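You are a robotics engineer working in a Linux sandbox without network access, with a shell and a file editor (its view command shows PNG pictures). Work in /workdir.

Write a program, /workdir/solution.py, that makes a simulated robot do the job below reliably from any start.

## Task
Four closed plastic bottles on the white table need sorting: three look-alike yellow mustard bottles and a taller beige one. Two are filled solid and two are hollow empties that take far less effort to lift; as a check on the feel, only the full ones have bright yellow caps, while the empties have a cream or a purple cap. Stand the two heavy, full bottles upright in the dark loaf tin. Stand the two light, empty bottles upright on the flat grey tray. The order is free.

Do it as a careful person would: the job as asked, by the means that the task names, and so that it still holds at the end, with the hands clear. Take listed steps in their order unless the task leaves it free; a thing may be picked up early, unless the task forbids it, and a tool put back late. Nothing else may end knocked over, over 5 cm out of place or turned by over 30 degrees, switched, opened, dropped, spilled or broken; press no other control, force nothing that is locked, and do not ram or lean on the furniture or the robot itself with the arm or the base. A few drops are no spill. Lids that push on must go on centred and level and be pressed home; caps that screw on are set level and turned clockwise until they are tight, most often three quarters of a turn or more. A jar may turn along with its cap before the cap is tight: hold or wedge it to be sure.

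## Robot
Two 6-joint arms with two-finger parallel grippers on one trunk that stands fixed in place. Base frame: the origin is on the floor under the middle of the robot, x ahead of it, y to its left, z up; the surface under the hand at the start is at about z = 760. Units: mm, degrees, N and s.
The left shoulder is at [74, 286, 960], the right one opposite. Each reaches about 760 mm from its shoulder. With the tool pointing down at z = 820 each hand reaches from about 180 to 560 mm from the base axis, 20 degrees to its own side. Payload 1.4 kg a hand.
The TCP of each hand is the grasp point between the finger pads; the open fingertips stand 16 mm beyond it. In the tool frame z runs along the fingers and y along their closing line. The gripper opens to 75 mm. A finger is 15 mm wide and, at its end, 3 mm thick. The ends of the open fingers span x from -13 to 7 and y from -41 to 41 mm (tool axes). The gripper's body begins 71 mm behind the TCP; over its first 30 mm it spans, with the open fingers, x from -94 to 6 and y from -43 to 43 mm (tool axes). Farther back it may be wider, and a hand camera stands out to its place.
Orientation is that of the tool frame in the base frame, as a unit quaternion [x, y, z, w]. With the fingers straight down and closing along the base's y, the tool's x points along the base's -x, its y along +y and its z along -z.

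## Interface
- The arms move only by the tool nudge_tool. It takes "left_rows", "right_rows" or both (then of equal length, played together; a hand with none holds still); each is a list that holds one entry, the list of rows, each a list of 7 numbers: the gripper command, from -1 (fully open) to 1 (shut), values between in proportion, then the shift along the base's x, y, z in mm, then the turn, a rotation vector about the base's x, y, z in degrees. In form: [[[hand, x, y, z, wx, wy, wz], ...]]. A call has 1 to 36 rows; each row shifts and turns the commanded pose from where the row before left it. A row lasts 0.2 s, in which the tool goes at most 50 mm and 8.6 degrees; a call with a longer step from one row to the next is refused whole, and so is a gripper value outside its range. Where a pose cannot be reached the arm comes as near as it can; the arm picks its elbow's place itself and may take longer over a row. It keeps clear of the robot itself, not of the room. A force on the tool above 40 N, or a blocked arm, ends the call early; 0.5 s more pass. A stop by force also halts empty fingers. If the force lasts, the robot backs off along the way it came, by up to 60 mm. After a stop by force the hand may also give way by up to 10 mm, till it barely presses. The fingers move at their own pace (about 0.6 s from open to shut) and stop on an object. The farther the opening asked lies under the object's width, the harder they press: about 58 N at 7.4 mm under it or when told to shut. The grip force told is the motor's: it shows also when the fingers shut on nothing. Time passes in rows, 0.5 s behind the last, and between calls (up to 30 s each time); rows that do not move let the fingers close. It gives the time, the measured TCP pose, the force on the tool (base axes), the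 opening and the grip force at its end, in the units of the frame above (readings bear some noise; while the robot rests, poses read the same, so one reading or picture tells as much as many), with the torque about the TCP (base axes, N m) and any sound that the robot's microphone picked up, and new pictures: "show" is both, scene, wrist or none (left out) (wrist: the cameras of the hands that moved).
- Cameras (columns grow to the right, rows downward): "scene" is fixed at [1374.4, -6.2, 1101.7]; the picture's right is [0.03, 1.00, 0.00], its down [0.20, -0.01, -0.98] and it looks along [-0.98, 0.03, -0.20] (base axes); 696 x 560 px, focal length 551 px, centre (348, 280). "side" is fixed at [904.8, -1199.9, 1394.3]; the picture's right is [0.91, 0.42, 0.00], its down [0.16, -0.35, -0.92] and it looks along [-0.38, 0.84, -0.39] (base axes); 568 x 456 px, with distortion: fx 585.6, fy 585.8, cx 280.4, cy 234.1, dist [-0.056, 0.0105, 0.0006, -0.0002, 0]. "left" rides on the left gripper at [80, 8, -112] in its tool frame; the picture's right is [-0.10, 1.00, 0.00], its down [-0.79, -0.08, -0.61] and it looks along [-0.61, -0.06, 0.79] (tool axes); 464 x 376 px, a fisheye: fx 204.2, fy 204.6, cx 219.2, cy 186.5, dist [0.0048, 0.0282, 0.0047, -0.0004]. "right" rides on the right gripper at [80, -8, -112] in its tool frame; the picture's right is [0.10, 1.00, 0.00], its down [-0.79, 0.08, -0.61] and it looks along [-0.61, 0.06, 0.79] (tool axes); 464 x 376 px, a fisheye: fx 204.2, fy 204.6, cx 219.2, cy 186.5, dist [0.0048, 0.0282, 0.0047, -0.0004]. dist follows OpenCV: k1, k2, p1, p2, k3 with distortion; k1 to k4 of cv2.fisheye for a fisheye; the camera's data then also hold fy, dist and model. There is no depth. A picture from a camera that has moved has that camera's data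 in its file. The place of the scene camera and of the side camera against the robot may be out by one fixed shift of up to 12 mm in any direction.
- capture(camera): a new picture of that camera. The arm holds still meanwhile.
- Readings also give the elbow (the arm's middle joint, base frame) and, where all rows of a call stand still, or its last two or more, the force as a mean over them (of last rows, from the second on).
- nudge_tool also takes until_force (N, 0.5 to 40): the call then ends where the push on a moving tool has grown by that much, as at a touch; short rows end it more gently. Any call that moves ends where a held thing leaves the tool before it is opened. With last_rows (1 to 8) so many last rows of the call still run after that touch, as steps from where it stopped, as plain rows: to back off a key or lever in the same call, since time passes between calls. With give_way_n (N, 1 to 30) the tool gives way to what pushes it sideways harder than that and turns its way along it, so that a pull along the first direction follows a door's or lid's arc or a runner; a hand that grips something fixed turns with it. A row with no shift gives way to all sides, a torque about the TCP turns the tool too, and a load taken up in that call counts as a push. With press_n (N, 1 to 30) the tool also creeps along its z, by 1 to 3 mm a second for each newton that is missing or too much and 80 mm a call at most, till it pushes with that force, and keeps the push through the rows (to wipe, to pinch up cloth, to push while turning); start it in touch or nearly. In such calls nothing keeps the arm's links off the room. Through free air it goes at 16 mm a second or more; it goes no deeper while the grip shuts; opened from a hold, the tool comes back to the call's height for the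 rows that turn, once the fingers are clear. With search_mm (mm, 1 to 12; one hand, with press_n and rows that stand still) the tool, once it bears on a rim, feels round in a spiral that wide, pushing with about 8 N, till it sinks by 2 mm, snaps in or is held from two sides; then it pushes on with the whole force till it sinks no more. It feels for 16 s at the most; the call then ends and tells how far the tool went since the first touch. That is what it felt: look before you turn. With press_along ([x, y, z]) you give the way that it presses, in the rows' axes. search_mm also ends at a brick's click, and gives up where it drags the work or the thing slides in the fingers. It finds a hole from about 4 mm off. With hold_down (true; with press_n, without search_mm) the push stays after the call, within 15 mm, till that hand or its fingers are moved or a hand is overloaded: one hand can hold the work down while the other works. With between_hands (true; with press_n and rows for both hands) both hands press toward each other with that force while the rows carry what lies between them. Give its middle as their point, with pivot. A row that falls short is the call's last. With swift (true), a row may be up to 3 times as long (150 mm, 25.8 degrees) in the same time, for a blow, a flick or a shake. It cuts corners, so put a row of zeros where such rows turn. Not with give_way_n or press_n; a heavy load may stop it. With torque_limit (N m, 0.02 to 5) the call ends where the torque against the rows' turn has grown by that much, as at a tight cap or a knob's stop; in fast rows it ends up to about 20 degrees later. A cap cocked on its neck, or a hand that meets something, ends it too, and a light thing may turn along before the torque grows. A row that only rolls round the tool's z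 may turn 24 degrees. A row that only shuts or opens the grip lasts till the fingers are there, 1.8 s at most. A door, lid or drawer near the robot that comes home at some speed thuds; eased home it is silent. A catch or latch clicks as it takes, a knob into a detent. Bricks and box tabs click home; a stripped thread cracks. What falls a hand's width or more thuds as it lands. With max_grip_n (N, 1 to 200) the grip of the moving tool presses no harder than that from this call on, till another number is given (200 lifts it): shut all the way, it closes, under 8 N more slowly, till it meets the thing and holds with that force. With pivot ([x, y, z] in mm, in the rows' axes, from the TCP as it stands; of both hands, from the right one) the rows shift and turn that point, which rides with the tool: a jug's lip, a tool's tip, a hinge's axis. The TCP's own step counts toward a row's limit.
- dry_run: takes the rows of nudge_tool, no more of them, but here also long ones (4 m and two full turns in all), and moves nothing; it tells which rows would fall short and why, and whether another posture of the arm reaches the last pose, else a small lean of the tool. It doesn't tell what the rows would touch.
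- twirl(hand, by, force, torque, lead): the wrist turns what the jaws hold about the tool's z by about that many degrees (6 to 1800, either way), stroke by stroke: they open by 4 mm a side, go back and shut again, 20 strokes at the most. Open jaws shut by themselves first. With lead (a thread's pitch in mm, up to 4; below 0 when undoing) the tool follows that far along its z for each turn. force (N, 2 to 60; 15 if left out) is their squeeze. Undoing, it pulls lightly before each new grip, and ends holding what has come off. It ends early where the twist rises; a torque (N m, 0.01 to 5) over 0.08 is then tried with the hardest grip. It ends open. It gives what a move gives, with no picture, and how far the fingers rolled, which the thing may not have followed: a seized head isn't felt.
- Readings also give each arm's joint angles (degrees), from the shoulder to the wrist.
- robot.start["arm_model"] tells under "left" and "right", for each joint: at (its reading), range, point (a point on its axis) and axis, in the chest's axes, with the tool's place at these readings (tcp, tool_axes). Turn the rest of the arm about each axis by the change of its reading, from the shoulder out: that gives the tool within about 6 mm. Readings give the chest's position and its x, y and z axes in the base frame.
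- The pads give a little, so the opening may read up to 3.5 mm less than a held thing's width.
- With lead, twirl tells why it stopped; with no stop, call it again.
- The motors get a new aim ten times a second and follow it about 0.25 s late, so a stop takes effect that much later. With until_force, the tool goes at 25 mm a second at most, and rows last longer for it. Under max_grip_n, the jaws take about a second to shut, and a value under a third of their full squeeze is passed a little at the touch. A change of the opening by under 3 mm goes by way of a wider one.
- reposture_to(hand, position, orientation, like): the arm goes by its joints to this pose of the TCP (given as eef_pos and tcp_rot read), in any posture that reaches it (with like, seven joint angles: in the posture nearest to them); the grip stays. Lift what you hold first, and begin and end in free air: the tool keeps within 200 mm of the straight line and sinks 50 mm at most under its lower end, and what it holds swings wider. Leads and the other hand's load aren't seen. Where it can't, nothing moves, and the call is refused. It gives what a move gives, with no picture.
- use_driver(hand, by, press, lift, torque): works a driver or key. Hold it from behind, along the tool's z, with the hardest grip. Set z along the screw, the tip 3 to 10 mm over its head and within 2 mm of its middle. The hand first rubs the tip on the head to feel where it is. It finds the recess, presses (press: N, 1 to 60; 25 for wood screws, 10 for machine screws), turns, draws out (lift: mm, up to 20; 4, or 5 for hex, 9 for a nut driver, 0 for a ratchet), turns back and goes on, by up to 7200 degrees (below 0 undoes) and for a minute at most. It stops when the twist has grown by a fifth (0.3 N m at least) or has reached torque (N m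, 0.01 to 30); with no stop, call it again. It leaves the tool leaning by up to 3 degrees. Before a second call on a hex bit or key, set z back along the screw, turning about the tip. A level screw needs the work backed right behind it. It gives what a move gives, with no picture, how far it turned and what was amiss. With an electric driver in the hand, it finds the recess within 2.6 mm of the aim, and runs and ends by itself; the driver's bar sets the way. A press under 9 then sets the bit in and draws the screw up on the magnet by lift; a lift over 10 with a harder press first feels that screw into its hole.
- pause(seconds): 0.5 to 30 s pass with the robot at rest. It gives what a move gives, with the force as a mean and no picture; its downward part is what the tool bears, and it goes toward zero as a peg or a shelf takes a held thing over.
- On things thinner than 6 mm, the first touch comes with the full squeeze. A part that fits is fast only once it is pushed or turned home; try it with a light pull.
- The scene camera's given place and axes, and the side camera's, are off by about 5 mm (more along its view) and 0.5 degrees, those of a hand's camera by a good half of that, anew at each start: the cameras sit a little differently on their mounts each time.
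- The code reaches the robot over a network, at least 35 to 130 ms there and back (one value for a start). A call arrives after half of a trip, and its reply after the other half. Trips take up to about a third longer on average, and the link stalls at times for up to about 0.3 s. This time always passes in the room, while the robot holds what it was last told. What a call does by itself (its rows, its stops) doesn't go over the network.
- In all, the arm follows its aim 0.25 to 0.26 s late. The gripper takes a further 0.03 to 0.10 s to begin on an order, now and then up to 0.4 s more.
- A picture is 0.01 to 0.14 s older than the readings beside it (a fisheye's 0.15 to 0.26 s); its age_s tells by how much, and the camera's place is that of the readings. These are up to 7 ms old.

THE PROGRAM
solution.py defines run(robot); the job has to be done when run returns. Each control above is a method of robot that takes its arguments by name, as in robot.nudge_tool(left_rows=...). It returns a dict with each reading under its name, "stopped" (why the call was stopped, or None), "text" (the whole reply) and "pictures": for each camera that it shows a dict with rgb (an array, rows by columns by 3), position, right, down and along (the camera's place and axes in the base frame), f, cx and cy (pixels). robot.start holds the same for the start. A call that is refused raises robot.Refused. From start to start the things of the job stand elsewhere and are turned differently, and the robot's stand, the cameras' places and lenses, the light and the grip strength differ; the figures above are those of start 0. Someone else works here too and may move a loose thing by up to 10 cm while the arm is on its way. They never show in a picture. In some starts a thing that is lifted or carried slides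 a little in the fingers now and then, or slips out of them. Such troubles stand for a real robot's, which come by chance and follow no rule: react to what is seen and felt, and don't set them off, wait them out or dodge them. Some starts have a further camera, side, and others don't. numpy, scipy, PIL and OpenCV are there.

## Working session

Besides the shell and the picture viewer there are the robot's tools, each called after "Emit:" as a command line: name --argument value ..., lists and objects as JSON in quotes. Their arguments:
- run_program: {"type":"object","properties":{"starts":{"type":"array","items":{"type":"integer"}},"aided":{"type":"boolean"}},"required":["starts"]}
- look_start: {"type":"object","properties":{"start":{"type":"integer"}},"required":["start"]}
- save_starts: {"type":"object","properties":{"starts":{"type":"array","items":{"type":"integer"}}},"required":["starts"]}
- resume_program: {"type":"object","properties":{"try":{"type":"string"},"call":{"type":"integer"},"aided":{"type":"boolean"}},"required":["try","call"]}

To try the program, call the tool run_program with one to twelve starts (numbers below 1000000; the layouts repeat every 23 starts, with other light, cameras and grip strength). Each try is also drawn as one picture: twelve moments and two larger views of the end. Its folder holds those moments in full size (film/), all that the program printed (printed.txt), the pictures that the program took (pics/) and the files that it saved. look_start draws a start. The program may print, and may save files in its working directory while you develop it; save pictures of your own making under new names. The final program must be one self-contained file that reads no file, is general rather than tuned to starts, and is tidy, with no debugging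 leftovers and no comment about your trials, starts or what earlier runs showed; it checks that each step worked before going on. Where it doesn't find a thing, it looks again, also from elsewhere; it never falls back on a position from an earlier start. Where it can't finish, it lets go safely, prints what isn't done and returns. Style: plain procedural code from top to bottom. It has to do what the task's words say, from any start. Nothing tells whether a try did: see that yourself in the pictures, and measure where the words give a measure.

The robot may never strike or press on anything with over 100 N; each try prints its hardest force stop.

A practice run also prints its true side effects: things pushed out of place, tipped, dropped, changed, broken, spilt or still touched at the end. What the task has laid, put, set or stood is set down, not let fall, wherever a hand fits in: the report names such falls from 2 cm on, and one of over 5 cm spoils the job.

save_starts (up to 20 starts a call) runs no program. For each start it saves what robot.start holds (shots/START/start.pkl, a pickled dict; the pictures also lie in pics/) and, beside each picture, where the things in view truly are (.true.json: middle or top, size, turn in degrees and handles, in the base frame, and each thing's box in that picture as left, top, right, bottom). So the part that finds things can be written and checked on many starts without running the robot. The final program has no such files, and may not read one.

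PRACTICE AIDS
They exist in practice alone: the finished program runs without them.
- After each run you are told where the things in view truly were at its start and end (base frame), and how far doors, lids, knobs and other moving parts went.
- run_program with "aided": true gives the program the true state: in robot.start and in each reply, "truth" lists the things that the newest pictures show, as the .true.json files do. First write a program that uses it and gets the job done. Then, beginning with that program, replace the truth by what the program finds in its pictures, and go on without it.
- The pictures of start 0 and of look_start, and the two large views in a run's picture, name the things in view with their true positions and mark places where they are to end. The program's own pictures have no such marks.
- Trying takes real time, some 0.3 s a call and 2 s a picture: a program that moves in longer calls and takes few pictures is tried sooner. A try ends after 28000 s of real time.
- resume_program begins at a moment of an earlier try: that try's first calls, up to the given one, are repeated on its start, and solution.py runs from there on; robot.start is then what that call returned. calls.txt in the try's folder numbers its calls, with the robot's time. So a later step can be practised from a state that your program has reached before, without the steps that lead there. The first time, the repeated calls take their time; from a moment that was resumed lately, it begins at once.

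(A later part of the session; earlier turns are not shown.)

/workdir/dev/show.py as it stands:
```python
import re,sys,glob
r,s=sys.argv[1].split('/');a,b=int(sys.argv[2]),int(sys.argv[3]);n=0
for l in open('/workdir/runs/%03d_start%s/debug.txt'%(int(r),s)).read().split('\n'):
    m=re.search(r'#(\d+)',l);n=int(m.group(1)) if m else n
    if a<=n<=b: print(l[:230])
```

View /workdir/runs/015_start15/film.png

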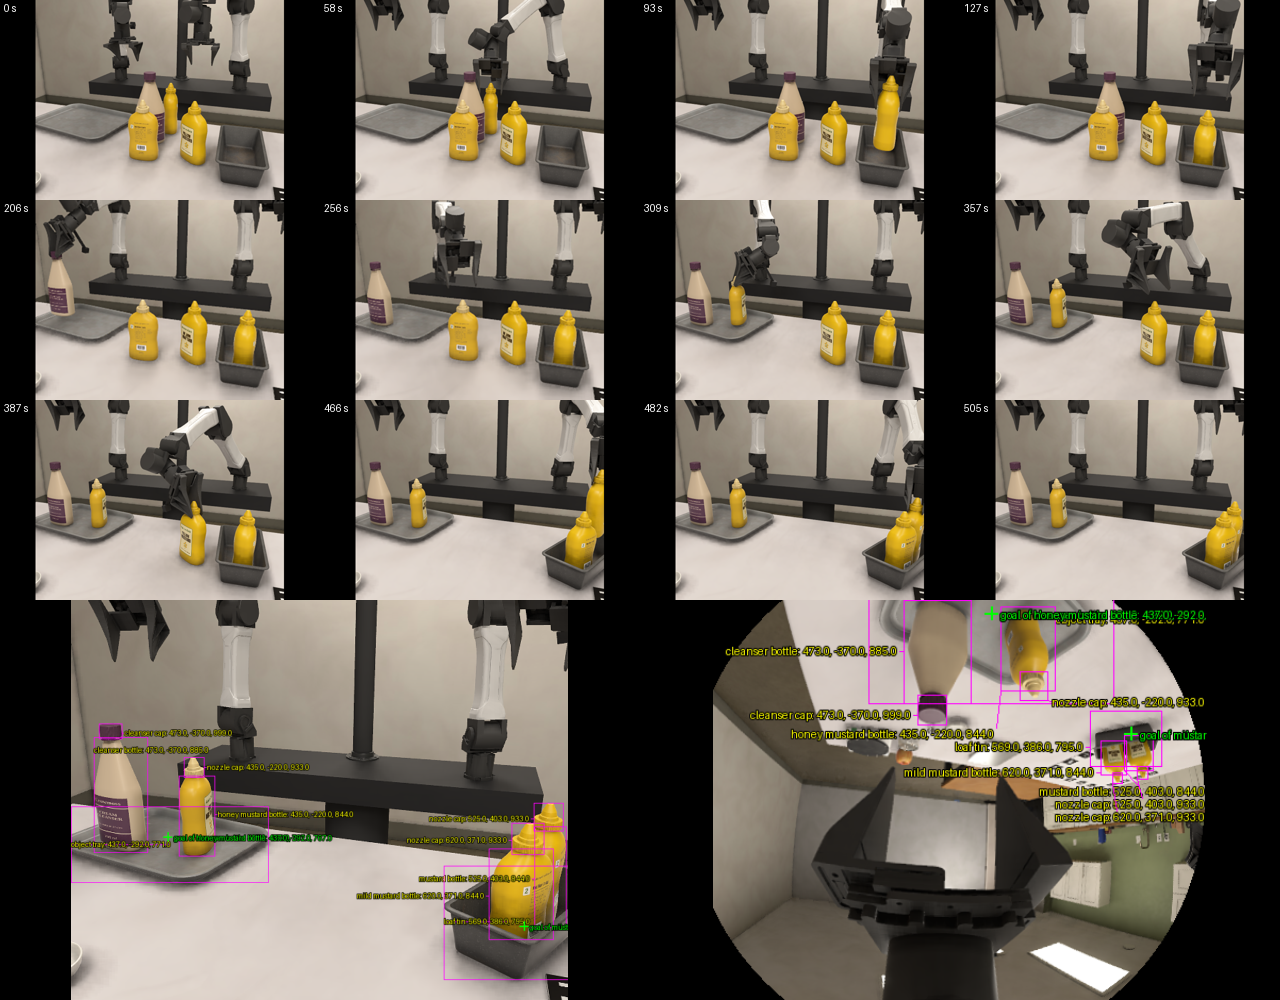

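```bash
cd /workdir/dev; python3 show.py 15/15 222 272
```

```text
      #222 t362 l g-1 n10 d[ -2.   -2.6 -72.4   0.2   0.5  -0.3] p[581.7, 187.4, 919.6] F[3.25, -2.51, 1.69] op 75.1  
      #223 t363 l g-1 n3 d[ 0.2  0.7 -7.3  0.   0.8 -0.3] p[581.2, 188.3, 914.6] F[0.11, -0.35, 0.98] op 75.1  
      #224 t364 l g-1 n3 d[ 0.7 -0.2 -2.3 -0.1  0.4 -0. ] p[581.4, 188.0, 913.0] F[-7.58, 5.6, -0.13] op 75.1  
   look #228  tray(438,-291,0.0;-100,0.0)254/277 tin(573,326,0.0;2,0.0)242/269 tall(474,-369,4.0;-99,0.0)220/272 mustF(625,333,4.0;170,0.0)186/214 mustF(582,187,0.0;53,0.0)302/336 must(437,-219,4.0;13,0.0)219/242
         left 207/248 news [ 2.2  2.6  0.2 -0.2 -0.2  0.5] tool [582.4 187.7 919.3  53.2  -0.2  64.4] 
         TRUTH clean([473,-370,885],81,0) honey([435,-220,844],-165,0) loaf([570,323,795],2,0) mild([623,331,844],-5,0) musta([579,185,840],51,0) objec([437,-292,771],-100,0)
      #229 t368 l g-1 n7 d[ -2.4  -3.1 -48.    0.2   0.1  -0.5] p[581.4, 185.3, 868.4] F[0.93, 0.18, 2.11] op 75.1  
      #230 t369 l g-1 n3 d[-2.4 -0.4 -3.4  0.2  0.2  0. ] p[578.1, 185.8, 861.4] F[-0.98, 1.03, 0.94] op 75.1  
      #231 t370 l g-1 n3 d[ 0.9 -0.9  3.6 -0.1 -0.3 -0.1] p[579.5, 184.9, 863.0] F[1.57, -0.94, 0.62] op 75.1  
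      #232 t372 l g-1 n3 d[-0.5  0.   2.   0.  -0.   0.2] p[577.9, 184.9, 862.8] F[-3.13, 3.13, -0.12] op 75.1  
   look #236  tray(438,-291,0.0;-100,0.0)248/274 tin(573,326,0.0;2,0.0)229/272 tall(474,-369,4.0;-99,0.0)222/270 mustF(625,333,4.0;170,0.0)161/193 mustF(582,187,0.0;53,0.0)255/341 must(437,-219,4.0;13,0.0)222/243
         left 165/264 news [ 0.4  0.8 -0.6 -0.1  0.1  0.1] tool [579.3 185.8 868.5  52.5   0.4  64.4] 
         TRUTH clean([473,-370,885],81,0) honey([435,-220,844],-165,0) loaf([570,323,795],2,0) mild([623,331,844],-5,0) musta([579,185,840],51,0) objec([437,-292,771],-100,0)
      #237 t375 l g-1 n3 d[ 1.1 -0.7  2.8 -0.1 -0.4  0.3] p[578.9, 183.2, 867.1] F[-5.15, 5.09, 0.2] op 75.1  
   look #241  tray(438,-292,0.0;-100,0.0)243/274 tin(573,326,0.0;2,0.0)234/268 tall(474,-369,4.0;-98,0.0)219/268 mustF(625,333,4.0;170,0.0)162/195 mustF(582,187,0.0;53,0.0)267/328 must(437,-219,4.0;13,0.0)222/243
         left 184/256 news [ 0.2  0.6  0.6 -0.   0.   0.2] tool [580.5 184.7 873.3  53.2  -0.2  64.3] 
         TRUTH clean([473,-370,885],81,0) honey([435,-220,844],-165,0) loaf([570,323,795],2,0) mild([623,331,844],-5,0) musta([579,185,840],51,0) objec([437,-292,771],-100,0)
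< home_in True
      #242 t379 l g1 n5 d[0. 0. 0. 0. 0. 0.] p[578.6, 183.2, 867.0] F[0.36, -0.26, 0.71] op 54.3  
> lift  left [1379s]
      #243 t381 l g1 n6 d[10.8  1.6 28.1  0.9 -4.9  1. ] p[579.3, 183.3, 868.5] F[-1.24, 0.49, -4.33] op 54.3  
      #244 t383 l g1 n5 d[-1.7  0.7 28.6 -0.   0.2 -0.1] p[584.0, 186.4, 910.0] F[-1.35, 1.82, -3.46] op 35.8  
      #245 t384 l g1 n4 d[ -4.6  -3.1 -14.   -1.3   3.1  -1.3] p[584.2, 186.4, 909.6] F[3.75, -2.62, 0.33] op 35.8  
      #246 t386 l g1 n4 d[ -4.9  -3.1 -13.5  -1.1   2.8  -1. ] p[583.7, 185.6, 908.7] F[-4.05, 5.32, -0.04] op 35.8  
      #247 t387 l g1 n4 d[ -4.5  -2.2 -12.6  -0.9   2.7  -0.8] p[583.8, 185.6, 908.0] F[-1.12, 1.49, 2.75] op 35.8  
< lift False
> deliver  left [1389s]
   TRIALS 19 {-1: 566, 4: 744, 8: 742} RELOCATE
   look #251  tray(438,-292,0.0;-100,0.0)245/279 tin(573,326,0.0;2,0.0)241/266 tall(474,-370,4.0;-98,0.0)220/267 mustF(625,333,4.0;170,0.0)185/217 mustF(581,184,-1.1;51,0.7)272/315 must(437,-219,4.0;13,0.0)214/239
         left 186/234 news [0.7 0.8 0.8 0.4 0.  0.3] tool [585.8 187.5 915.2  53.4  -0.8  66.6] slide [44.7  4.4  5.6  0.9  2.6  2. ]
         TRUTH clean([473,-370,885],81,0) honey([435,-220,844],-165,0) loaf([570,323,795],2,0) mild([623,331,844],-5,0) musta([580,182,840],49,0) objec([437,-292,771],-100,0)
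> plan_spot  left tin(573,326,0.0;2,0.0) [1484s]
< plan_spot [[ -48.7   -4.5    4.    11.     0.  -180. ] 0.37]
> travel  left [ 528.5  320.  1012.4   14.7   -1.3   67.1] [1488s]
      #252 t422 l g1 n21 d[-49.5 130.  105.5   2.4  -4.9 -39.7] p[506.4, 294.9, 950.9] F[1.31, -2.4, -3.12] op 35.5  
< travel True
> home_in  left tin(573,326,0.0;2,0.0) [ -48.7   -4.5    4.    11.     0.  -180. ] [92 80 40 12] [1540s]
      #253 t424 l g1 n8 d[ 17.1  23.1  57.5  -2.3 -11.3   4.4] p[515.8, 313.6, 974.6] F[-2.0, -2.61, -7.61] op 35.5  
      #254 t426 l g1 n5 d[ 8.7  3.7 30.   0.2 -5.4  1. ] p[525.1, 319.7, 990.7] F[-1.28, -1.89, -8.54] op 35.4  
      #255 t427 l g1 n4 d[ 0.5 -2.5 11.4 -0.6 -1.8 -0. ] p[536.8, 324.9, 1022.1] F[0.15, -0.48, -8.64] op 35.4  
      #256 t428 l g1 n5 d[ -8.4  -7.7 -24.   -0.9   4.9  -2.1] p[530.8, 320.8, 1017.7] F[2.98, -0.56, -4.45] op 35.4  
< home_in False
> lift  left [1551s]
      #257 t430 l g1 n6 d[0. 0. 0. 0. 0. 0.] p[530.8, 320.8, 1017.7] F[2.49, -0.29, -5.06] op 35.4  
      #258 t431 l g1 n3 d[-0. -0. -0. -0. -0. -0.] p[530.8, 320.8, 1017.8] F[2.48, 0.03, -5.29] op 35.4  
< lift True
   TRIALS 27 {-1: 390, 1: 708, 3: 563, 8: 409} RELOCATE
   look #262  tray(438,-291,0.0;-100,0.0)261/287 tin(573,389,0.0;-29,0.0)127/143 tall(474,-370,4.0;-98,0.0)239/278 mustF(623,373,4.0;140,0.0)181/203 mustF(530,321,109.8;14,1.3)282/340 must(437,-219,4.0;13,0.0)215/241
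         left 133/179 news [-2.5 -2.  -2.6 -0.1  0.8 -0.1] tool [ 530.2  321.4 1026.8   15.4   -1.2   69. ] slide [ 1.2 -1.2 -1.4 -0.   0.7 -0.6]
         TRUTH clean([473,-370,885],81,0) honey([435,-220,844],-165,0) loaf([569,386,795],-29,0) mild([620,371,844],-37,0) musta([525,319,949],10,1) objec([437,-292,771],-100,0)
> plan_spot  left tin(573,389,0.0;-29,0.0) [1623s]
< plan_spot [[ -48.3   -3.6    4.    13.5    0.  -180. ] 0.33]
> travel  left [ 532.1  408.  1012.9  -13.8   -0.8   67.8] [1624s]
      #263 t465 l g1 n13 d[  0.   88.4 -18.6   6.4   2.7 -29.9] p[528.2, 407.6, 1010.0] F[-4.11, -3.0, -5.87] op 35.3  
< travel True
> home_in  left tin(573,389,0.0;-29,0.0) [ -48.3   -3.6    4.    13.5    0.  -180. ] [92 80 40 12] [1659s]
      #264 t466 l g1 n3 d[ 5.2 -0.9 -5.2 -0.1  0.8 -0. ] p[532.0, 407.0, 1005.5] F[-5.76, -2.25, -5.63] op 35.4  
   look #268  tray(438,-291,0.0;-100,0.0)262/286 tin(572,389,0.0;-29,0.0)115/130 tall(474,-370,4.0;-98,0.0)234/273 mustF(625,373,4.0;139,0.0)124/146 mustF(526,411,96.0;-16,0.9)192/275 must(436,-219,4.0;13,0.0)218/241
         left 112/178 news [ 1.6  0.7 -0.9  0.4  0.   0. ] tool [ 532.7  409.  1012.8  -14.    -0.8   67.3] slide [ 0.5  0.1 -1.3  0.5  0.4  0.5]
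         TRUTH clean([473,-370,885],81,0) honey([435,-220,844],-165,0) loaf([569,386,795],-29,0) mild([620,371,844],-37,0) musta([524,409,936],-18,1) objec([437,-292,771],-100,0)
      #269 t469 l g1 n4 d[  0.1  -0.7 -11.6  -0.4  -0.9   0.9] p[534.5, 407.4, 1000.2] F[-0.12, 1.06, -1.28] op 35.3  
      #270 t470 l g1 n3 d[-2.6 -1.4 -7.2 -0.5  0.5  0.1] p[531.0, 406.3, 990.7] F[-0.82, 0.72, -2.25] op 35.3  
      #271 t472 l g1 n3 d[ 0.4 -0.4  2.9 -0.1 -0.3 -0.1] p[531.0, 405.3, 990.7] F[-2.98, -0.16, -4.32] op 35.3  
      #272 t473 l g1 n3 d[ 0.4  0.6  2.9 -0.  -0.3 -0. ] p[530.9, 405.8, 990.9] F[-2.82, -1.1, -5.67] op 35.3  
```

```bash
cd /workdir/dev && cat p5_job.py
```

```text
# ---------------------------------------------------------------- moving

# Tool poses of the left hand, high over everything: x, y, z, heading, roll, lean. The right hand's are mirrored.
PARK = [370, 380, 1130, -15, 0, 40]
VIEWPOINTS = [[380, 190, 1130, -10, 0, 38], [450, 150, 1150, 10, 0, 50], [340, 260, 1170, -30, 0, 48]]
AWKWARD = 2.8  # a plan that costs more is not carried out


def for_hand(hand, numbers):
    return tool_pose(np.multiply(numbers, [1, SIDE[hand], 1, SIDE[hand], SIDE[hand], 1]))


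def on_bottle(world, hand):
    return 28 < world["reading"][hand + "_opening"] < 58


def part_with(world, hand, dropped):
    """Note that the hand holds nothing any more, and that its bottle should stand under it."""
    arm = world[hand]
    T = standing(world["things"], arm["held"]["kind"], true_pose(world, hand) @ arm["hold"])
    arm["held"].update(pose=T, dropped=dropped)
    arm.update(held=None, hold=np.eye(4), load=0.0)


def send(world, hand, steps, still=2):
    """Play the steps and then hold still; tell whether nothing stopped the hand or slipped out of it."""
    rows = [[world[hand]["grip"]] + [float(value) for value in step] for step in list(steps) + [[0] * 6] * still]
    for first in range(0, len(rows), 36):
        try:
            world["reading"] = world["robot"].nudge_tool(**{hand + "_rows": [rows[first:first + 36]]}, show="none")
        except world["robot"].Refused as refusal:
            print("A move was refused:", refusal)
            return False
        if world[hand]["held"] and not on_bottle(world, hand):
            print("A bottle has slipped out of the", hand, "hand.")
            part_with(world, hand, dropped=True)
            return False
        if world["reading"]["stopped"]:
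            return False
    return True


def move(world, hand, waypoints, pace=30):
    """Go through true tool poses at this pace (mm a row), aiming off by what the load bends the arm."""
    path = [read_pose(world, hand)]
    for waypoint in waypoints:
        start, goal = path[-1], as_read(world, hand, waypoint)
        gap = step_between(start, goal)
        count = int(max(norm(gap[:3]), 5 * norm(gap[3:])) / pace) + 1
        path += list(tool_pose(np.linspace(tool_numbers(start), tool_numbers(goal), count + 1)[1:]))
    aims = [moved(T, -sag(hand, T, world[hand]["load"])) for T in path]
    return send(world, hand, map(step_between, aims, aims[1:]))


def reach(world, hand, goal):
    """Move slowly to a true tool pose and make up for what friction leaves undone; tell whether it got there."""
    for _ in range(4):
        if not move(world, hand, [goal], 10):
            return False
        miss = step_between(true_pose(world, hand), goal)
        if norm(miss[:3]) < 2 and norm(miss[3:]) < 1.2:
            break
    return norm(miss[:3]) < 12


def travel(world, hand, goal):
    return move(world, hand, plan_route(world, hand, goal), 16 if world[hand]["held"] else 30)


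def grip(world, hand, command):
    world[hand]["grip"] = command
    return send(world, hand, [], still=5)


def bear(world, hand, load):
    """Take up or give up a load without moving the hand."""
    change = sag(hand, read_pose(world, hand), world[hand]["load"] - load)
    world[hand]["load"] = load
    return send(world, hand, [change / 4] * 4)


def heft(world, hand):
    """The downward pull on the hand, or None; friction cancels between a move up and a move down."""
    forces = []
    for rise in (6, -6):
        if not send(world, hand, [[0, 0, rise, 0, 0, 0]] * 3, still=4):
            return None
        forces.append(world["reading"].get(hand + "_mean force", world["reading"][hand + "_contact_force"])[2])
    return -np.mean(forces)


def home_in(world, hand, anchor, relative, heights):
    """Bring the tool, or what it holds, down by these heights to a pose on the anchor, looking at each."""
    arm = world[hand]
    for height in heights + heights[-1:] * 3:
        if not (reach(world, hand, raised(anchor["pose"] @ relative, height) @ inv(arm["hold"])) and look(world)):
            return False
        miss = step_between(true_pose(world, hand) @ arm["hold"], raised(anchor["pose"] @ relative, heights[-1]))
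        if norm(miss[:3]) < 2.8 and norm(miss[3:]) < 2:
            return True
    return norm(miss[:3]) < 5 and norm(miss[3:]) < 5


def lift(world, hand):
    """Take the held bottle's weight and raise it straight up, clear of what it stands on or in."""
    bottle, tool = world[hand]["held"], true_pose(world, hand)
    T = tool @ world[hand]["hold"]
    rise = max(TABLE + ENTRY[ground_under(world["things"], T)] - T[2, 3], 0)
    return bear(world, hand, FULL_WEIGHT if bottle["full"] else EMPTY_WEIGHT) and reach(world, hand, raised(tool, rise))


def clearance(world, hand):
    """The height of the held bottle's lowest point over what it will stand on."""
    kind, T = world[hand]["held"]["kind"], true_pose(world, hand) @ world[hand]["hold"]
    return to_base(T, MESHES[kind]["points"][1])[:, 2].min() - standing(world["things"], kind, T)[2, 3]


def set_down(world, hand):
    """Lower the held bottle and take its weight off the arm; tell whether it is felt and seen to stand upright."""
    lowered = raised(true_pose(world, hand), -clearance(world, hand))
    if not (move(world, hand, [lowered], 4) and bear(world, hand, 0.0)):
        return False
    stalls = 0
    for _ in range(5):
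        height = read_pose(world, hand)[2, 3]
        if stalls == 2 or not send(world, hand, [[0, 0, -(max(clearance(world, hand), 0) + 3) / 3, 0, 0, 0]] * 3):
            break
        stalls += height - read_pose(world, hand)[2, 3] < 1.2
        look(world)
        if clearance(world, hand) < 0.5 + 3.5 * stalls:
            return tilt_of(world[hand]["held"]["pose"]) < 6
    return False


def let_go(world, hand, bottle):
    """Open the fingers and rise clear of the bottle."""
    if world[hand]["held"]:
        part_with(world, hand, dropped=False)
    grip(world, hand, OPEN)
    tool = true_pose(world, hand)
    clear = raised(tool, max(hover(bottle, tool) + 8, 0))
    if not reach(world, hand, clear):
        reach(world, hand, clear)


# ---------------------------------------------------------------- the job

def survey(world):
    """Look at the table from one place after another till all six things are found; tell whether they are."""
    earlier = {hand: [make_view(world, hand, world["robot"].start["pictures"][hand])] for hand in HANDS}
    for viewpoint in VIEWPOINTS:
        views = []
        for hand in HANDS:
            for numbers in (viewpoint, PARK):
                move(world, hand, [for_hand(hand, numbers)])
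                views.append(take_view(world, hand))
            calibrate_mount(world[hand], earlier[hand] + views[-2:])
        views += [take_view(world, name) for name in world["cameras"] if name not in HANDS]
        for view in views:
            guess_camera(world, view)
        world["things"] = find_all(views)
        if not doubtful(views, world["things"], 0.5, 60) and conclude(world, views):
            return True
    world["things"] = []
    return False


def choose_transfer(world):
    """The easiest next move of a bottle, by way of the table if need be: hand, bottle and grasp, or None."""
    for destination in (place_for, stopover_for):
        options = [(*plan_transfer(world, hand, bottle, part, destination(world, bottle)), hand, bottle)
                   for bottle in waiting(world) if is_upright(bottle["pose"])
                   for hand in HANDS for part in GRIPS[bottle["kind"]]]
        options = [option for option in options if option[1] < AWKWARD]
        if options:
            grasp, _, hand, bottle = min(options, key=lambda option: option[1] + 0.2 * option[3]["tries"])
            return hand, bottle, grasp
    return None


def pick_up(world, hand, bottle, grasp):
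    """Grip the bottle, lift it and weigh it against the empty hand."""
    bottle["tries"] += 1
    height = hover(bottle, bottle["pose"] @ grasp)
    unladen = heft(world, hand) if travel(world, hand, raised(bottle["pose"] @ grasp, height)) else None
    if unladen is None or not home_in(world, hand, bottle, grasp, [height, 0.4 * height, 0]):
        return
    if not (grip(world, hand, SHUT) and on_bottle(world, hand)):
        return
    world[hand].update(held=bottle, hold=inv(true_pose(world, hand)) @ bottle["pose"])
    laden = heft(world, hand) if lift(world, hand) else None
    if laden is not None:
        bottle["weight"] = laden - unladen
        judge_bottles(world)


def deliver(world, hand):
    """Carry the held bottle to its place, or failing that to a stopover, and stand it there."""
    arm, bottle = world[hand], world[hand]["held"]
    for attempt in range(7):
        look(world)
        place = place_for(world, bottle)
        spot, cost = plan_spot(world, hand, place)
        if cost > AWKWARD or attempt >= 5:
            place = stopover_for(world, bottle)
            spot, _ = plan_spot(world, hand, place)
        entry = ENTRY[place["kind"]]
        heights = [entry, 80, 40, 12] if place["kind"] == "tin" else [entry, 12]
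        arrived = travel(world, hand, raised(place["pose"] @ spot, entry) @ inv(arm["hold"]))
        if arrived and home_in(world, hand, place, spot, heights) and set_down(world, hand):
            return
        if arm["held"]:
            lift(world, hand)
        if not arm["held"]:
            return
    set_down(world, hand)


def sort_bottles(world):
    """Move one bottle after another till none is left that can be moved, and end with both hands parked."""
    working = None
    for _ in range(16):
        choice = choose_transfer(world) if all(thing["sure"] for thing in world["things"]) else None
        if working and (choice is None or choice[0] != working):
            travel(world, working, for_hand(working, PARK))
            working = None
        elif choice is None:
            if all(thing["sure"] for thing in world["things"]) or not survey(world):
                return
        if choice:
            working, bottle, grasp = choice
            pick_up(world, working, bottle, grasp)
            if world[working]["held"]:
                deliver(world, working)
            let_go(world, working, bottle)
        look(world)
    if working:
        travel(world, working, for_hand(working, PARK))


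def run(robot):
    world = new_world(robot)
    for hand in HANDS:
        x, y, z, heading, _, _ = tool_numbers(read_pose(world, hand))
        move(world, hand, [tool_pose([x, y, max(z, 1015), heading, 0, 3]), tool_pose([x, y, 1055, heading, 0, 14])])
    if survey(world):
        depths = [thing["pose"][0, 3] for thing in world["things"]]
        world["band"] = min(depths), max(depths)
        sort_bottles(world)
    if not world["things"]:
        print("Not done: the tray, the tin and four standing bottles can't all be made out.")
    for bottle in waiting(world):
        print(f"Not done: the {bottle['kind']} bottle at {bottle['pose'][:2, 3].round()} doesn't stand",
              "in the tin." if bottle["full"] else "on the tray.")
```

```bash
cd /workdir/dev && cat p1_head.py p4_plan.py
```

```text
"""Sort four bottles: the full ones into the loaf tin, the empty ones onto the tray.

The bottles, the tin and the tray are known shapes. Their outlines are fitted to the pictures of
all cameras together with the cameras' own places, which also tells where each hand truly is.
A bottle is gripped, weighed, carried and set down, with a new look before every step.
Poses are 4 x 4 matrices in the base frame; lengths are in mm, angles in degrees, forces in N.
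"""
import cv2
import numpy as np
from numpy.linalg import inv, norm
from scipy.linalg import block_diag
from scipy.spatial.distance import cdist
from scipy.spatial.transform import Rotation

TABLE = 760.0
FLOOR = 4.0  # height of the tin's and the tray's floor over the table
UP = np.array([0.0, 0.0, 1.0])
HANDS = ("left", "right")
SIDE = {"left": 1, "right": -1}
KINDS = ("tray", "tin", "tall", "mustard", "mustard", "mustard")
FULL_WEIGHT, EMPTY_WEIGHT = 5.0, 0.9
OPEN, SHUT = -1.0, 1.0
RANDOM = np.random.default_rng(0)


# ---------------------------------------------------------------- poses

def turn(vector):
    return Rotation.from_rotvec(vector, degrees=True).as_matrix()


def pose(position, rotation):
    T = np.zeros(np.broadcast_shapes(np.shape(position)[:-1], np.shape(rotation)[:-2]) + (4, 4))
    T[..., :3, :3], T[..., :3, 3], T[..., 3, 3] = rotation, position, 1
    return T


def upright(x, y, yaw, height=0.0):
    return pose([x, y, TABLE + height], turn(yaw * UP))


def moved(T, step):
    """T shifted by step[:3] and turned about its own origin by step[3:], both in base axes."""
    return pose(T[..., :3, 3] + step[..., :3], turn(step[..., 3:]) @ T[..., :3, :3])


def step_between(A, B):
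    rotation = Rotation.from_matrix(B[:3, :3] @ A[:3, :3].T)
    return np.r_[B[:3, 3] - A[:3, 3], rotation.as_rotvec(degrees=True)]


def carry_step(source, target):
    """The matrix that makes a rigid step about one point into the same step about another."""
    matrix = np.eye(6)
    matrix[:3, 3:] = np.radians(np.cross(np.eye(3), target - source)).T
    return matrix


def covariance(*spreads):
    return np.diag(np.square(np.hstack(spreads, dtype=float)))


def raised(T, height):
    return pose(T[..., :3, 3] + height * UP, T[..., :3, :3])


def to_base(T, points):
    return points @ np.swapaxes(T[..., :3, :3], -1, -2) + T[..., None, :3, 3]


def to_local(T, points):
    return (points - T[:3, 3]) @ T[:3, :3]


def yaw_of(T):
    return np.degrees(np.arctan2(T[1, 0], T[0, 0]))


def tilt_of(T):
    return np.degrees(np.arccos(np.clip(T[..., 2, 2], -1, 1)))


def is_upright(T):
    return tilt_of(T) < 7


def tool_pose(numbers):
    """The pose for x, y, z, heading, roll and lean; the fingers lean from straight down toward the heading."""
    numbers = np.asarray(numbers, float)
    angles = numbers[..., 3:].reshape(-1, 3) * [1, 1, -1]
    rotation = Rotation.from_euler("ZXY", angles, degrees=True).as_matrix() * [-1, 1, -1]
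    return pose(numbers[..., :3], rotation.reshape(numbers.shape[:-1] + (3, 3)))


def tool_numbers(T):
    angles = Rotation.from_matrix(T[:3, :3] * [-1, 1, -1]).as_euler("ZXY", degrees=True)
    return np.r_[T[:3, 3], angles * [1, 1, -1]]


def ramp(x, zero, one):
    return np.clip((x - zero) / (one - zero), 0, 1)


def evolve(cost, low, high, count):
    """The numbers between low and high with the least cost, and that cost."""
    low, high = np.array(low, float), np.array(high, float)
    samples = np.r_[[(low + high) / 2], RANDOM.uniform(low, high, (4 * count, len(low)))]
    for generation in range(12):
        costs = cost(samples)
        elite = samples[np.argsort(costs)[:count // 10]]
        noise = RANDOM.laplace(size=(9 * len(elite), len(low))) * (high - low) * 0.08 * 0.72 ** generation
        samples = np.r_[elite, np.clip(np.repeat(elite, 9, 0) + noise, low, high)]
    return elite[0], costs.min()


# ---------------------------------------------------------------- shapes

def ovals(colour, *rings):
    return [(z, a, b, 0.76 * a, 0.76 * b, colour) for z, a, b in rings]


def discs(colour, *rings):
    return [(z, r, r, r, r, colour) for z, r in rings]


def oblongs(colour, *rings):
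    return [(z, a, b, r, r, colour) for z, a, b, r in rings]


# A shape is a stack of rings: height, half length, half width, the corner's two radii, colour.
RINGS = {
    "mustard": ovals("yellow", (0, 41, 23.6), (4, 44.2, 26.2), (14, 45, 26.2), (35, 44, 25.5),
                     (55, 41.4, 24.3), (70, 41, 24), (88, 43.3, 25.5), (108, 45, 26.4),
                     (125, 42.3, 25.3), (136, 36.4, 22.1), (144, 25.6, 18.1))
    + discs("cap", (150, 17), (151, 18.7), (163.5, 18.7), (164.5, 13), (170, 11.3), (186, 4.5)),
    "tall": ovals("beige", (0, 44, 26.5), (5, 48.7, 29.7), (40, 48.8, 29.6), (80, 49.2, 30.1),
                  (115, 49.1, 30.5), (130, 46.1, 28.5), (160, 35.8, 22), (190, 26, 15.9),
                  (219, 16.5, 12.5)) + discs("purple", (220, 18.5), (246, 19)),
    "tin": oblongs("shadow", (0, 103, 43, 9), (5, 108, 48, 11))
    + oblongs("dark", (35, 112.5, 52.3, 11), (66, 117, 57, 11))
    + oblongs("rim", (67, 124.5, 65, 17), (70, 125, 65, 17), (70, 116, 56, 11))
    + oblongs("dark", (35, 110, 50, 11), (FLOOR, 103, 43, 9)),
    "tray": oblongs("tray", (18, 179, 134, 49), (21, 179, 134, 49)),
}
# For keeping clear, each is a few blocks: half length, half width, corner radius, bottom, top.
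BLOCKS = {
    "mustard": [(45, 26.5, 21, 0, 140), (19, 19, 19, 140, 186)],
    "tall": [(49.5, 30.5, 24, 0, 150), (38, 25, 21, 150, 200), (21, 19, 19, 200, 246)],
    "tin": [(125, 65, 15, 0, 70)],
    "tray": [(180, 135, 45, 0, 22)],
}
HOLLOW = {"tin": (104, 44, 9), "tray": (162, 117, 38), "table": (110, 260, 30)}
# Where a bottle can be held: the fingertips' height on it, and how far it may slide before it is lost.
GRIPS = {"mustard": {"cap": (151.5, 8), "body": (98, 40)}, "tall": {"cap": (216, 24)}}


def build_mesh(rings):
    n = 7 if rings[0][1] > 80 else 0
    edge = np.linspace(0, 1, n + 1, endpoint=False)[1:]
    along, across = np.r_[np.ones(n + 7), edge[::-1]], np.r_[edge, np.ones(n + 7)]
    angle = np.radians(np.r_[np.zeros(n), np.linspace(0, 90, 7), np.full(n, 90)])
    points = []
    for z, a, b, ra, rb, _ in rings:
        x = along * (a - ra + 0.05) + ra * np.cos(angle)
        y = across * (b - rb + 0.05) + rb * np.sin(angle)
        x, y = np.r_[x, -x[::-1]], np.r_[y, y[::-1]]
        points.append(np.c_[np.r_[x, -x], np.r_[y, -y], np.full(2 * len(x), z)])
    V = np.array([points[0] * [0.001, 0.001, 1]] + points + [points[-1] * [0.001, 0.001, 1]])
    W = np.roll(V, -1, 1)
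    normals = np.cross(W[1:] - V[:-1], V[1:] - W[:-1])
    return {"points": V, "next": W, "normals": normals / norm(normals, axis=2, keepdims=True),
            "middles": (V[:-1] + V[1:] + W[:-1] + W[1:]) / 4,
            "colours": np.array([ring[5] for ring in rings[:1] + rings])}


MESHES = {kind: build_mesh(rings) for kind, rings in RINGS.items()}


def outside_oblong(points, a, b, radius):
    x, y = np.abs(points[..., 0]) - a + radius, np.abs(points[..., 1]) - b + radius
    return np.hypot(np.maximum(x, 0), np.maximum(y, 0)) + np.minimum(np.maximum(x, y), 0) - radius


def distance_to(things, points):
    """Distance of each point from the nearest of the things; below zero inside."""
    nearest = np.full(points.shape[:-1], 500.0)
    for thing in things:
        p = to_local(thing["pose"], points)
        for a, b, radius, bottom, top in BLOCKS[thing["kind"]]:
            side = outside_oblong(p, a, b, radius)
            end = np.maximum(bottom - p[..., 2], p[..., 2] - top)
            gap = np.hypot(np.maximum(side, 0), np.maximum(end, 0))
            nearest = np.minimum(nearest, gap + np.minimum(np.maximum(side, end), 0))
    return nearest


def ground_under(things, T):
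    """What a bottle at this pose is over: the tray, the tin or the bare table."""
    for place in things:
        if place["kind"] in HOLLOW and outside_oblong(to_local(place["pose"], T[:3, 3]), *HOLLOW[place["kind"]]) < 0:
            return place["kind"]
    return "table"


def standing(things, kind, T):
    """The pose nearest to T in which a thing of this kind stands on what is under it."""
    return upright(T[0, 3], T[1, 3], yaw_of(T), FLOOR * (kind not in HOLLOW and ground_under(things, T) != "table"))


# ---------------------------------------------------------------- the arms

FOOT = {hand: np.array([60.0, 300.0 * SIDE[hand], 960.0]) for hand in HANDS}
UPPER_ARM, FOREARM, WRIST_LINK, ELBOW_OFFSET = 264.0, 252.2, 73.4, 13.8
WRIST = np.array([-44.0, 0.0, -167.0])  # where the last two joints' axes cross, in the tool frame
FINGERTIP = np.array([7.0, 39.5, 16.0])
HAND_MIDDLE = np.array([[-35.0, 0.0, -115.0]])
STIFFNESS = np.array([80, 80, 80, 11, 11, 11]) * 1000.0  # N mm per radian
JOINT_LOW, JOINT_HIGH = np.array([-120, -45, 26, -85, -85, -118]), np.array([120, 115, 165, 88, 85, 118])
# Balls that cover the gripper and its camera, and one open finger: x, y, z, radius.
BODY_BALLS = np.array([[-20, 0, -85, 28], [-68, 0, -85, 28], [-44, 0, -125, 38], [-44, 0, -167, 45],
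                       [35, 0, -112, 18], [80, 0, -112, 24]], float)
FINGER_BALLS = np.array([[-3, 40, 5, 12], [-16, 46, -24, 22], [-20, 52, -60, 26], [-62, 52, -62, 28]], float)
# The readings come from the motors. The true tool pose differs by faults that are learnt from the pictures:
# the foot's pose, each joint's zero, each joint's droop under the hand, and a rest in the tool's frame.
FAULTS = covariance([6, 6, 6, 0.7, 0.7, 0.1], [0.5, 0.4, 0.3, 2.5, 1.3, 2.3],
                    [0, 0.1, 0.1, 0.4, 0.4, 0.4], [2.8, 2.8, 2.8, 0.3, 0.3, 0.3])
FAULT_DRIFT = covariance(np.zeros(18), [1, 1, 1, 0.3, 0.3, 0.3])


def solve_arm(hand, T):
    """Joint angles, a point on each joint's axis and the axes, for tool poses T."""
    fingers = T[..., :3, 2]
    wrist = T[..., :3, 3] + T[..., :3, :3] @ WRIST
    foot = FOOT[hand]
    out = (wrist - foot) * [1, 1, 0]
    out /= norm(out, axis=-1, keepdims=True)
    across = np.cross(UP, out)

    def in_plane(angle):
        return np.sin(angle)[..., None] * out + np.cos(angle)[..., None] * UP

    slope = np.arctan2((fingers * out).sum(-1), fingers[..., 2]) % (2 * np.pi)
    shoulder, knuckle = foot + 20 * out, wrist - WRIST_LINK * in_plane(slope)
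    span = knuckle - shoulder
    cosine = ((span ** 2).sum(-1) - UPPER_ARM ** 2 - FOREARM ** 2) / (2 * UPPER_ARM * FOREARM)
    bend = np.arccos(np.clip(cosine, -1, 1))
    lift = (np.arctan2((span * out).sum(-1), span[..., 2])
            - np.arctan2(FOREARM * np.sin(bend), UPPER_ARM + FOREARM * np.cos(bend)))
    elbow = bend + np.radians(ELBOW_OFFSET) - 3 * np.maximum(cosine - 1, 0)
    swivel = np.cross(across, in_plane(slope))
    roll = np.arctan2((np.cross(swivel, T[..., :3, 0]) * fingers).sum(-1), (swivel * T[..., :3, 0]).sum(-1))
    angles = np.stack([np.arctan2(out[..., 1], out[..., 0]), lift, elbow, slope - lift - elbow,
                       np.arcsin(np.clip((fingers * across).sum(-1), -1, 1)), roll], -1)
    points = np.stack([foot + 0 * out, shoulder, shoulder + UPPER_ARM * in_plane(lift), knuckle, wrist, wrist], -2)
    return np.degrees(angles), points, np.stack([UP + 0 * out, across, across, across, swivel, fingers], -2)


def arm_balls(hand, T, opening):
    """Middles and radii of balls that cover the arm at tool poses T."""
    _, points, axes = solve_arm(hand, T)
    finger = FINGER_BALLS - [0, (75 - opening) / 2, 0, 0]
    gripper = np.r_[BODY_BALLS, finger, finger * [1, -1, 1, 1]]
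    part = np.array([[0.25], [0.5], [0.75], [1.0]])
    links = [points[..., None, i, :] * (1 - part) + points[..., None, i + 1, :] * part for i in (1, 2)]
    motor = points[..., None, 4, :] - 40 * axes[..., None, 4, :]
    middles = np.concatenate([to_base(T, gripper[:, :3]), motor] + links, -2)
    return middles, np.r_[gripper[:, 3], 38, np.full(8, 44)]


def joint_steps(hand, T):
    """The tool's step for a degree of each joint, and each joint's lever on a weight at the TCP."""
    _, points, axes = solve_arm(hand, T)
    swing = np.cross(axes, T[:3, 3] - points)
    return np.c_[np.radians(swing), axes].T, swing[:, 2]


def sag(hand, T, weight):
    """The step by which a weight in the fingers bends the soft arm."""
    steps, levers = joint_steps(hand, T)
    return steps @ np.degrees(-weight * levers / STIFFNESS)


def fault_steps(hand, T):
    """The step from the read tool pose T toward the true one, for a unit of each of the arm's faults."""
    steps, _ = joint_steps(hand, T)
    droop = (carry_step(T[:3, 3], to_base(T, HAND_MIDDLE)[0]) @ steps)[2]
    return np.c_[carry_step(FOOT[hand], T[:3, 3]), steps, steps * droop, block_diag(T[:3, :3], T[:3, :3])]


def read_pose(world, hand):
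    reading = world["reading"]
    return pose(reading[hand + "_eef_pos"], Rotation.from_quat(reading[hand + "_tcp_rot"]).as_matrix())


def true_pose(world, hand):
    T = read_pose(world, hand)
    return moved(T, fault_steps(hand, T) @ world[hand]["faults"])


def as_read(world, hand, goal):
    """What the tool's pose will read when it truly is at the goal."""
    T = goal
    for _ in range(4):
        T = moved(goal, -fault_steps(hand, T) @ world[hand]["faults"])
    return T


# ---------------------------------------------------------------- planning

CARRY = 30  # height of a carried bottle over the table
ENTRY = {"tin": 92, "tray": 42, "table": CARRY}  # height over its spot from which a bottle comes down
SNUGNESS = {"tin": 2.5, "tray": 0.6, "table": 0.6}


def penalty(slack):
    """Small for ample slack (mm), 1 for none, and more for less."""
    room = np.maximum(slack, 0)
    return 0.9 * np.exp(-room / 10) + 0.1 * np.exp(-room / 35) - np.minimum(slack, 0) / 3


def arm_cost(world, hand, T, opening, obstacles, margin=0):
    """How near the arm comes to its joints' ends, to things and to the robot at tool poses T."""
    angles = solve_arm(hand, T)[0] - world[hand]["faults"][6:12]
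    spare = np.minimum(angles - JOINT_LOW, JOINT_HIGH - angles) * [3, 3, 1.2, 3, 3, 3]
    middles, radii = arm_balls(hand, T, opening)
    other = HANDS[hand == "left"]
    other_middles, other_radii = arm_balls(other, true_pose(world, other), 75)
    to_other = (cdist(middles.reshape(-1, 3), other_middles) - other_radii).min(1).reshape(middles.shape[:-1])
    to_trunk = np.where(np.arange(len(radii)) < 14, middles[..., 0] - 70, 500)
    gaps = np.min([distance_to(obstacles, middles), to_other - 15, to_trunk, middles[..., 2] - TABLE], 0) - radii
    return penalty(spare).sum(-1) + penalty(gaps.min(-1) - margin)


def body_points(bottle):
    return MESHES[bottle["kind"]]["points"][2::3, ::2].reshape(-1, 3)


def place_for(world, bottle):
    return world["things"][1 if bottle["full"] else 0]


def is_placed(world, bottle):
    """Whether the bottle has been set down with all of its foot on the floor of its place."""
    place = place_for(world, bottle)
    foot = to_base(inv(place["pose"]) @ bottle["pose"], MESHES[bottle["kind"]]["points"][1])
    return is_upright(bottle["pose"]) and outside_oblong(foot, *HOLLOW[place["kind"]]).max() < 6 and not bottle["dropped"]


def waiting(world):
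    return [bottle for bottle in world["things"][2:] if not is_placed(world, bottle)]


def stopover_for(world, bottle):
    """The part of the bare table from which a bottle is most easily taken to its place."""
    return {"kind": "table", "pose": upright(np.mean(world["band"]), 200 if bottle["full"] else -60, 0, -FLOOR)}


def grasp_poses(hand, bottle, part, swing, lean):
    """Tool poses with the fingertips round this part, swung aside from the straight line from the shoulder."""
    x, y, z = bottle["pose"][:3, 3]
    heading = swing + np.degrees(np.arctan2(y - FOOT[hand][1], x - FOOT[hand][0]))
    if part == "body":
        heading -= (heading - yaw_of(bottle["pose"]) + 90) % 180 - 90
        lean = np.maximum(lean, 38)
    beyond = np.interp(lean, [25, 40, 60, 90], [3, 5, 8, 13]) * (1.6 if bottle["kind"] == "tall" else 1)
    T = tool_pose(np.stack([x + beyond * np.cos(np.radians(heading)), y + beyond * np.sin(np.radians(heading)),
                            z + GRIPS[bottle["kind"]][part][0] + 0 * lean, heading, 0 * lean, lean], -1))
    return T @ pose(-FINGERTIP * [1, 0, 1], np.eye(3))


def hover(bottle, tool):
    """The rise from a tool pose that takes the fingertips well over such a bottle."""
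    return TABLE + RINGS[bottle["kind"]][-1][0] + 30 - to_base(tool, FINGERTIP * [[1, 0, 1]])[..., 2].mean()


def spot_poses(numbers):
    """A standing bottle's poses in the frame of its place, for shifts along and across it and a turn."""
    return pose(numbers * [1, 1, 0] + FLOOR * UP, turn(numbers[..., 2:] * UP))


def spot_range(place):
    a, b, _ = HOLLOW[place["kind"]]
    return np.array([a - 40, b - 30, 200])


def spot_cost(world, hand, bottle, place, spots, hold):
    """How awkward it is to stand the bottle on these spots of the place and to let go of it."""
    others = [thing for thing in world["things"] if thing is not bottle]
    T = place["pose"] @ spots
    tool, snugness = T @ inv(hold), SNUGNESS[place["kind"]]
    cost = sum(arm_cost(world, hand, raised(tool, height), 75, others)
               for height in (0, max(hover(bottle, tool), ENTRY[place["kind"]])))
    foot = to_base(spots, MESHES[bottle["kind"]]["points"][2])
    cost += penalty(-snugness * outside_oblong(foot, *HOLLOW[place["kind"]]).max(-1))
    neighbours = [thing for thing in others if thing is not place]
    cost += penalty(0.8 * snugness * distance_to(neighbours, to_base(T, body_points(bottle))).min(-1))
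    offset = T[..., :2, 3] - place["pose"][:2, 3]
    if place["kind"] == "table":
        return cost + 0.003 * norm(offset, axis=-1)
    for partner in waiting(world):
        if partner is not bottle and partner["full"] == bottle["full"]:
            approach = [150, partner["pose"][1, 3]] - place["pose"][:2, 3]
            cost += 0.6 * penalty(snugness * (2 * norm(offset, axis=-1) - 94))
            cost += 0.002 * (offset @ approach / norm(approach) + HOLLOW[place["kind"]][1])
    return cost + 0.0003 * norm(offset, axis=-1)


def plan_transfer(world, hand, bottle, part, place):
    """The grasp, in the bottle's frame, that suits both its pick-up and its set-down, and its cost."""
    others = [thing for thing in world["things"] if thing is not bottle]

    def cost(numbers):
        swing, lean = numbers[:, 0], numbers[:, 1]
        grasp = grasp_poses(hand, bottle, part, swing, lean)
        return (sum(arm_cost(world, hand, raised(grasp, height), 75, others) for height in (0, hover(bottle, grasp)))
                + spot_cost(world, hand, bottle, place, spot_poses(numbers[:, 2:]), inv(grasp) @ bottle["pose"])
                + penalty(GRIPS[bottle["kind"]][part][1]) + 0.2 * ((lean - 48) / 35) ** 2 + 0.15 * (swing / 60) ** 2)

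    reach = spot_range(place)
    numbers, least = evolve(cost, np.r_[-75, 28, -reach], np.r_[75, 88, reach], 400)
    return inv(bottle["pose"]) @ grasp_poses(hand, bottle, part, numbers[0], numbers[1]), least


def plan_spot(world, hand, place):
    """The best spot of the place for the bottle as the hand holds it, and its cost."""
    bottle, hold, reach = world[hand]["held"], world[hand]["hold"], spot_range(place)
    numbers, least = evolve(lambda numbers: spot_cost(world, hand, bottle, place, spot_poses(numbers), hold),
                            -reach, reach, 300)
    return spot_poses(numbers), least


def plan_route(world, hand, goal):
    """Tool poses that lead to the goal clear of everything; a held bottle stays upright and low."""
    bottle = world[hand]["held"]
    obstacles = [thing for thing in world["things"] if thing is not bottle]
    straight = np.linspace(tool_numbers(true_pose(world, hand)), tool_numbers(goal), 4)
    blend = np.array([np.interp(np.linspace(0, 3, 31), range(4), corner) for corner in np.eye(4)]).T

    def corners(numbers):
        return straight + np.pad(numbers.reshape(-1, 2, 6), ((0, 0), (1, 1), (0, 0)))

    def cost(numbers):
        path = blend @ corners(numbers)
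        T = tool_pose(path)
        toll = 0.06 + arm_cost(world, hand, T, world["reading"][hand + "_opening"], obstacles, 12)
        if bottle:
            points = to_base(T @ world[hand]["hold"], body_points(bottle))
            height = points[..., 2].min(-1) - TABLE
            toll += penalty(distance_to(obstacles, points).min(-1) - 10) + penalty(2 * (height - 18))
            toll += 0.003 * height + 0.005 * np.abs(path[..., 0] - np.clip(path[..., 0], *world["band"]))
        lengths = norm(np.diff(path, axis=1) * [1, 1, 1, 2, 2, 2], axis=2)
        return ((toll[:, 1:] + toll[:, :-1]) * lengths).sum(1)

    reach = np.tile([220, 220, 200, 60, 0, 0 if bottle else 35], 2)
    return list(tool_pose(corners(evolve(cost, -reach, reach, 80)[0])[0, 1:]))
```

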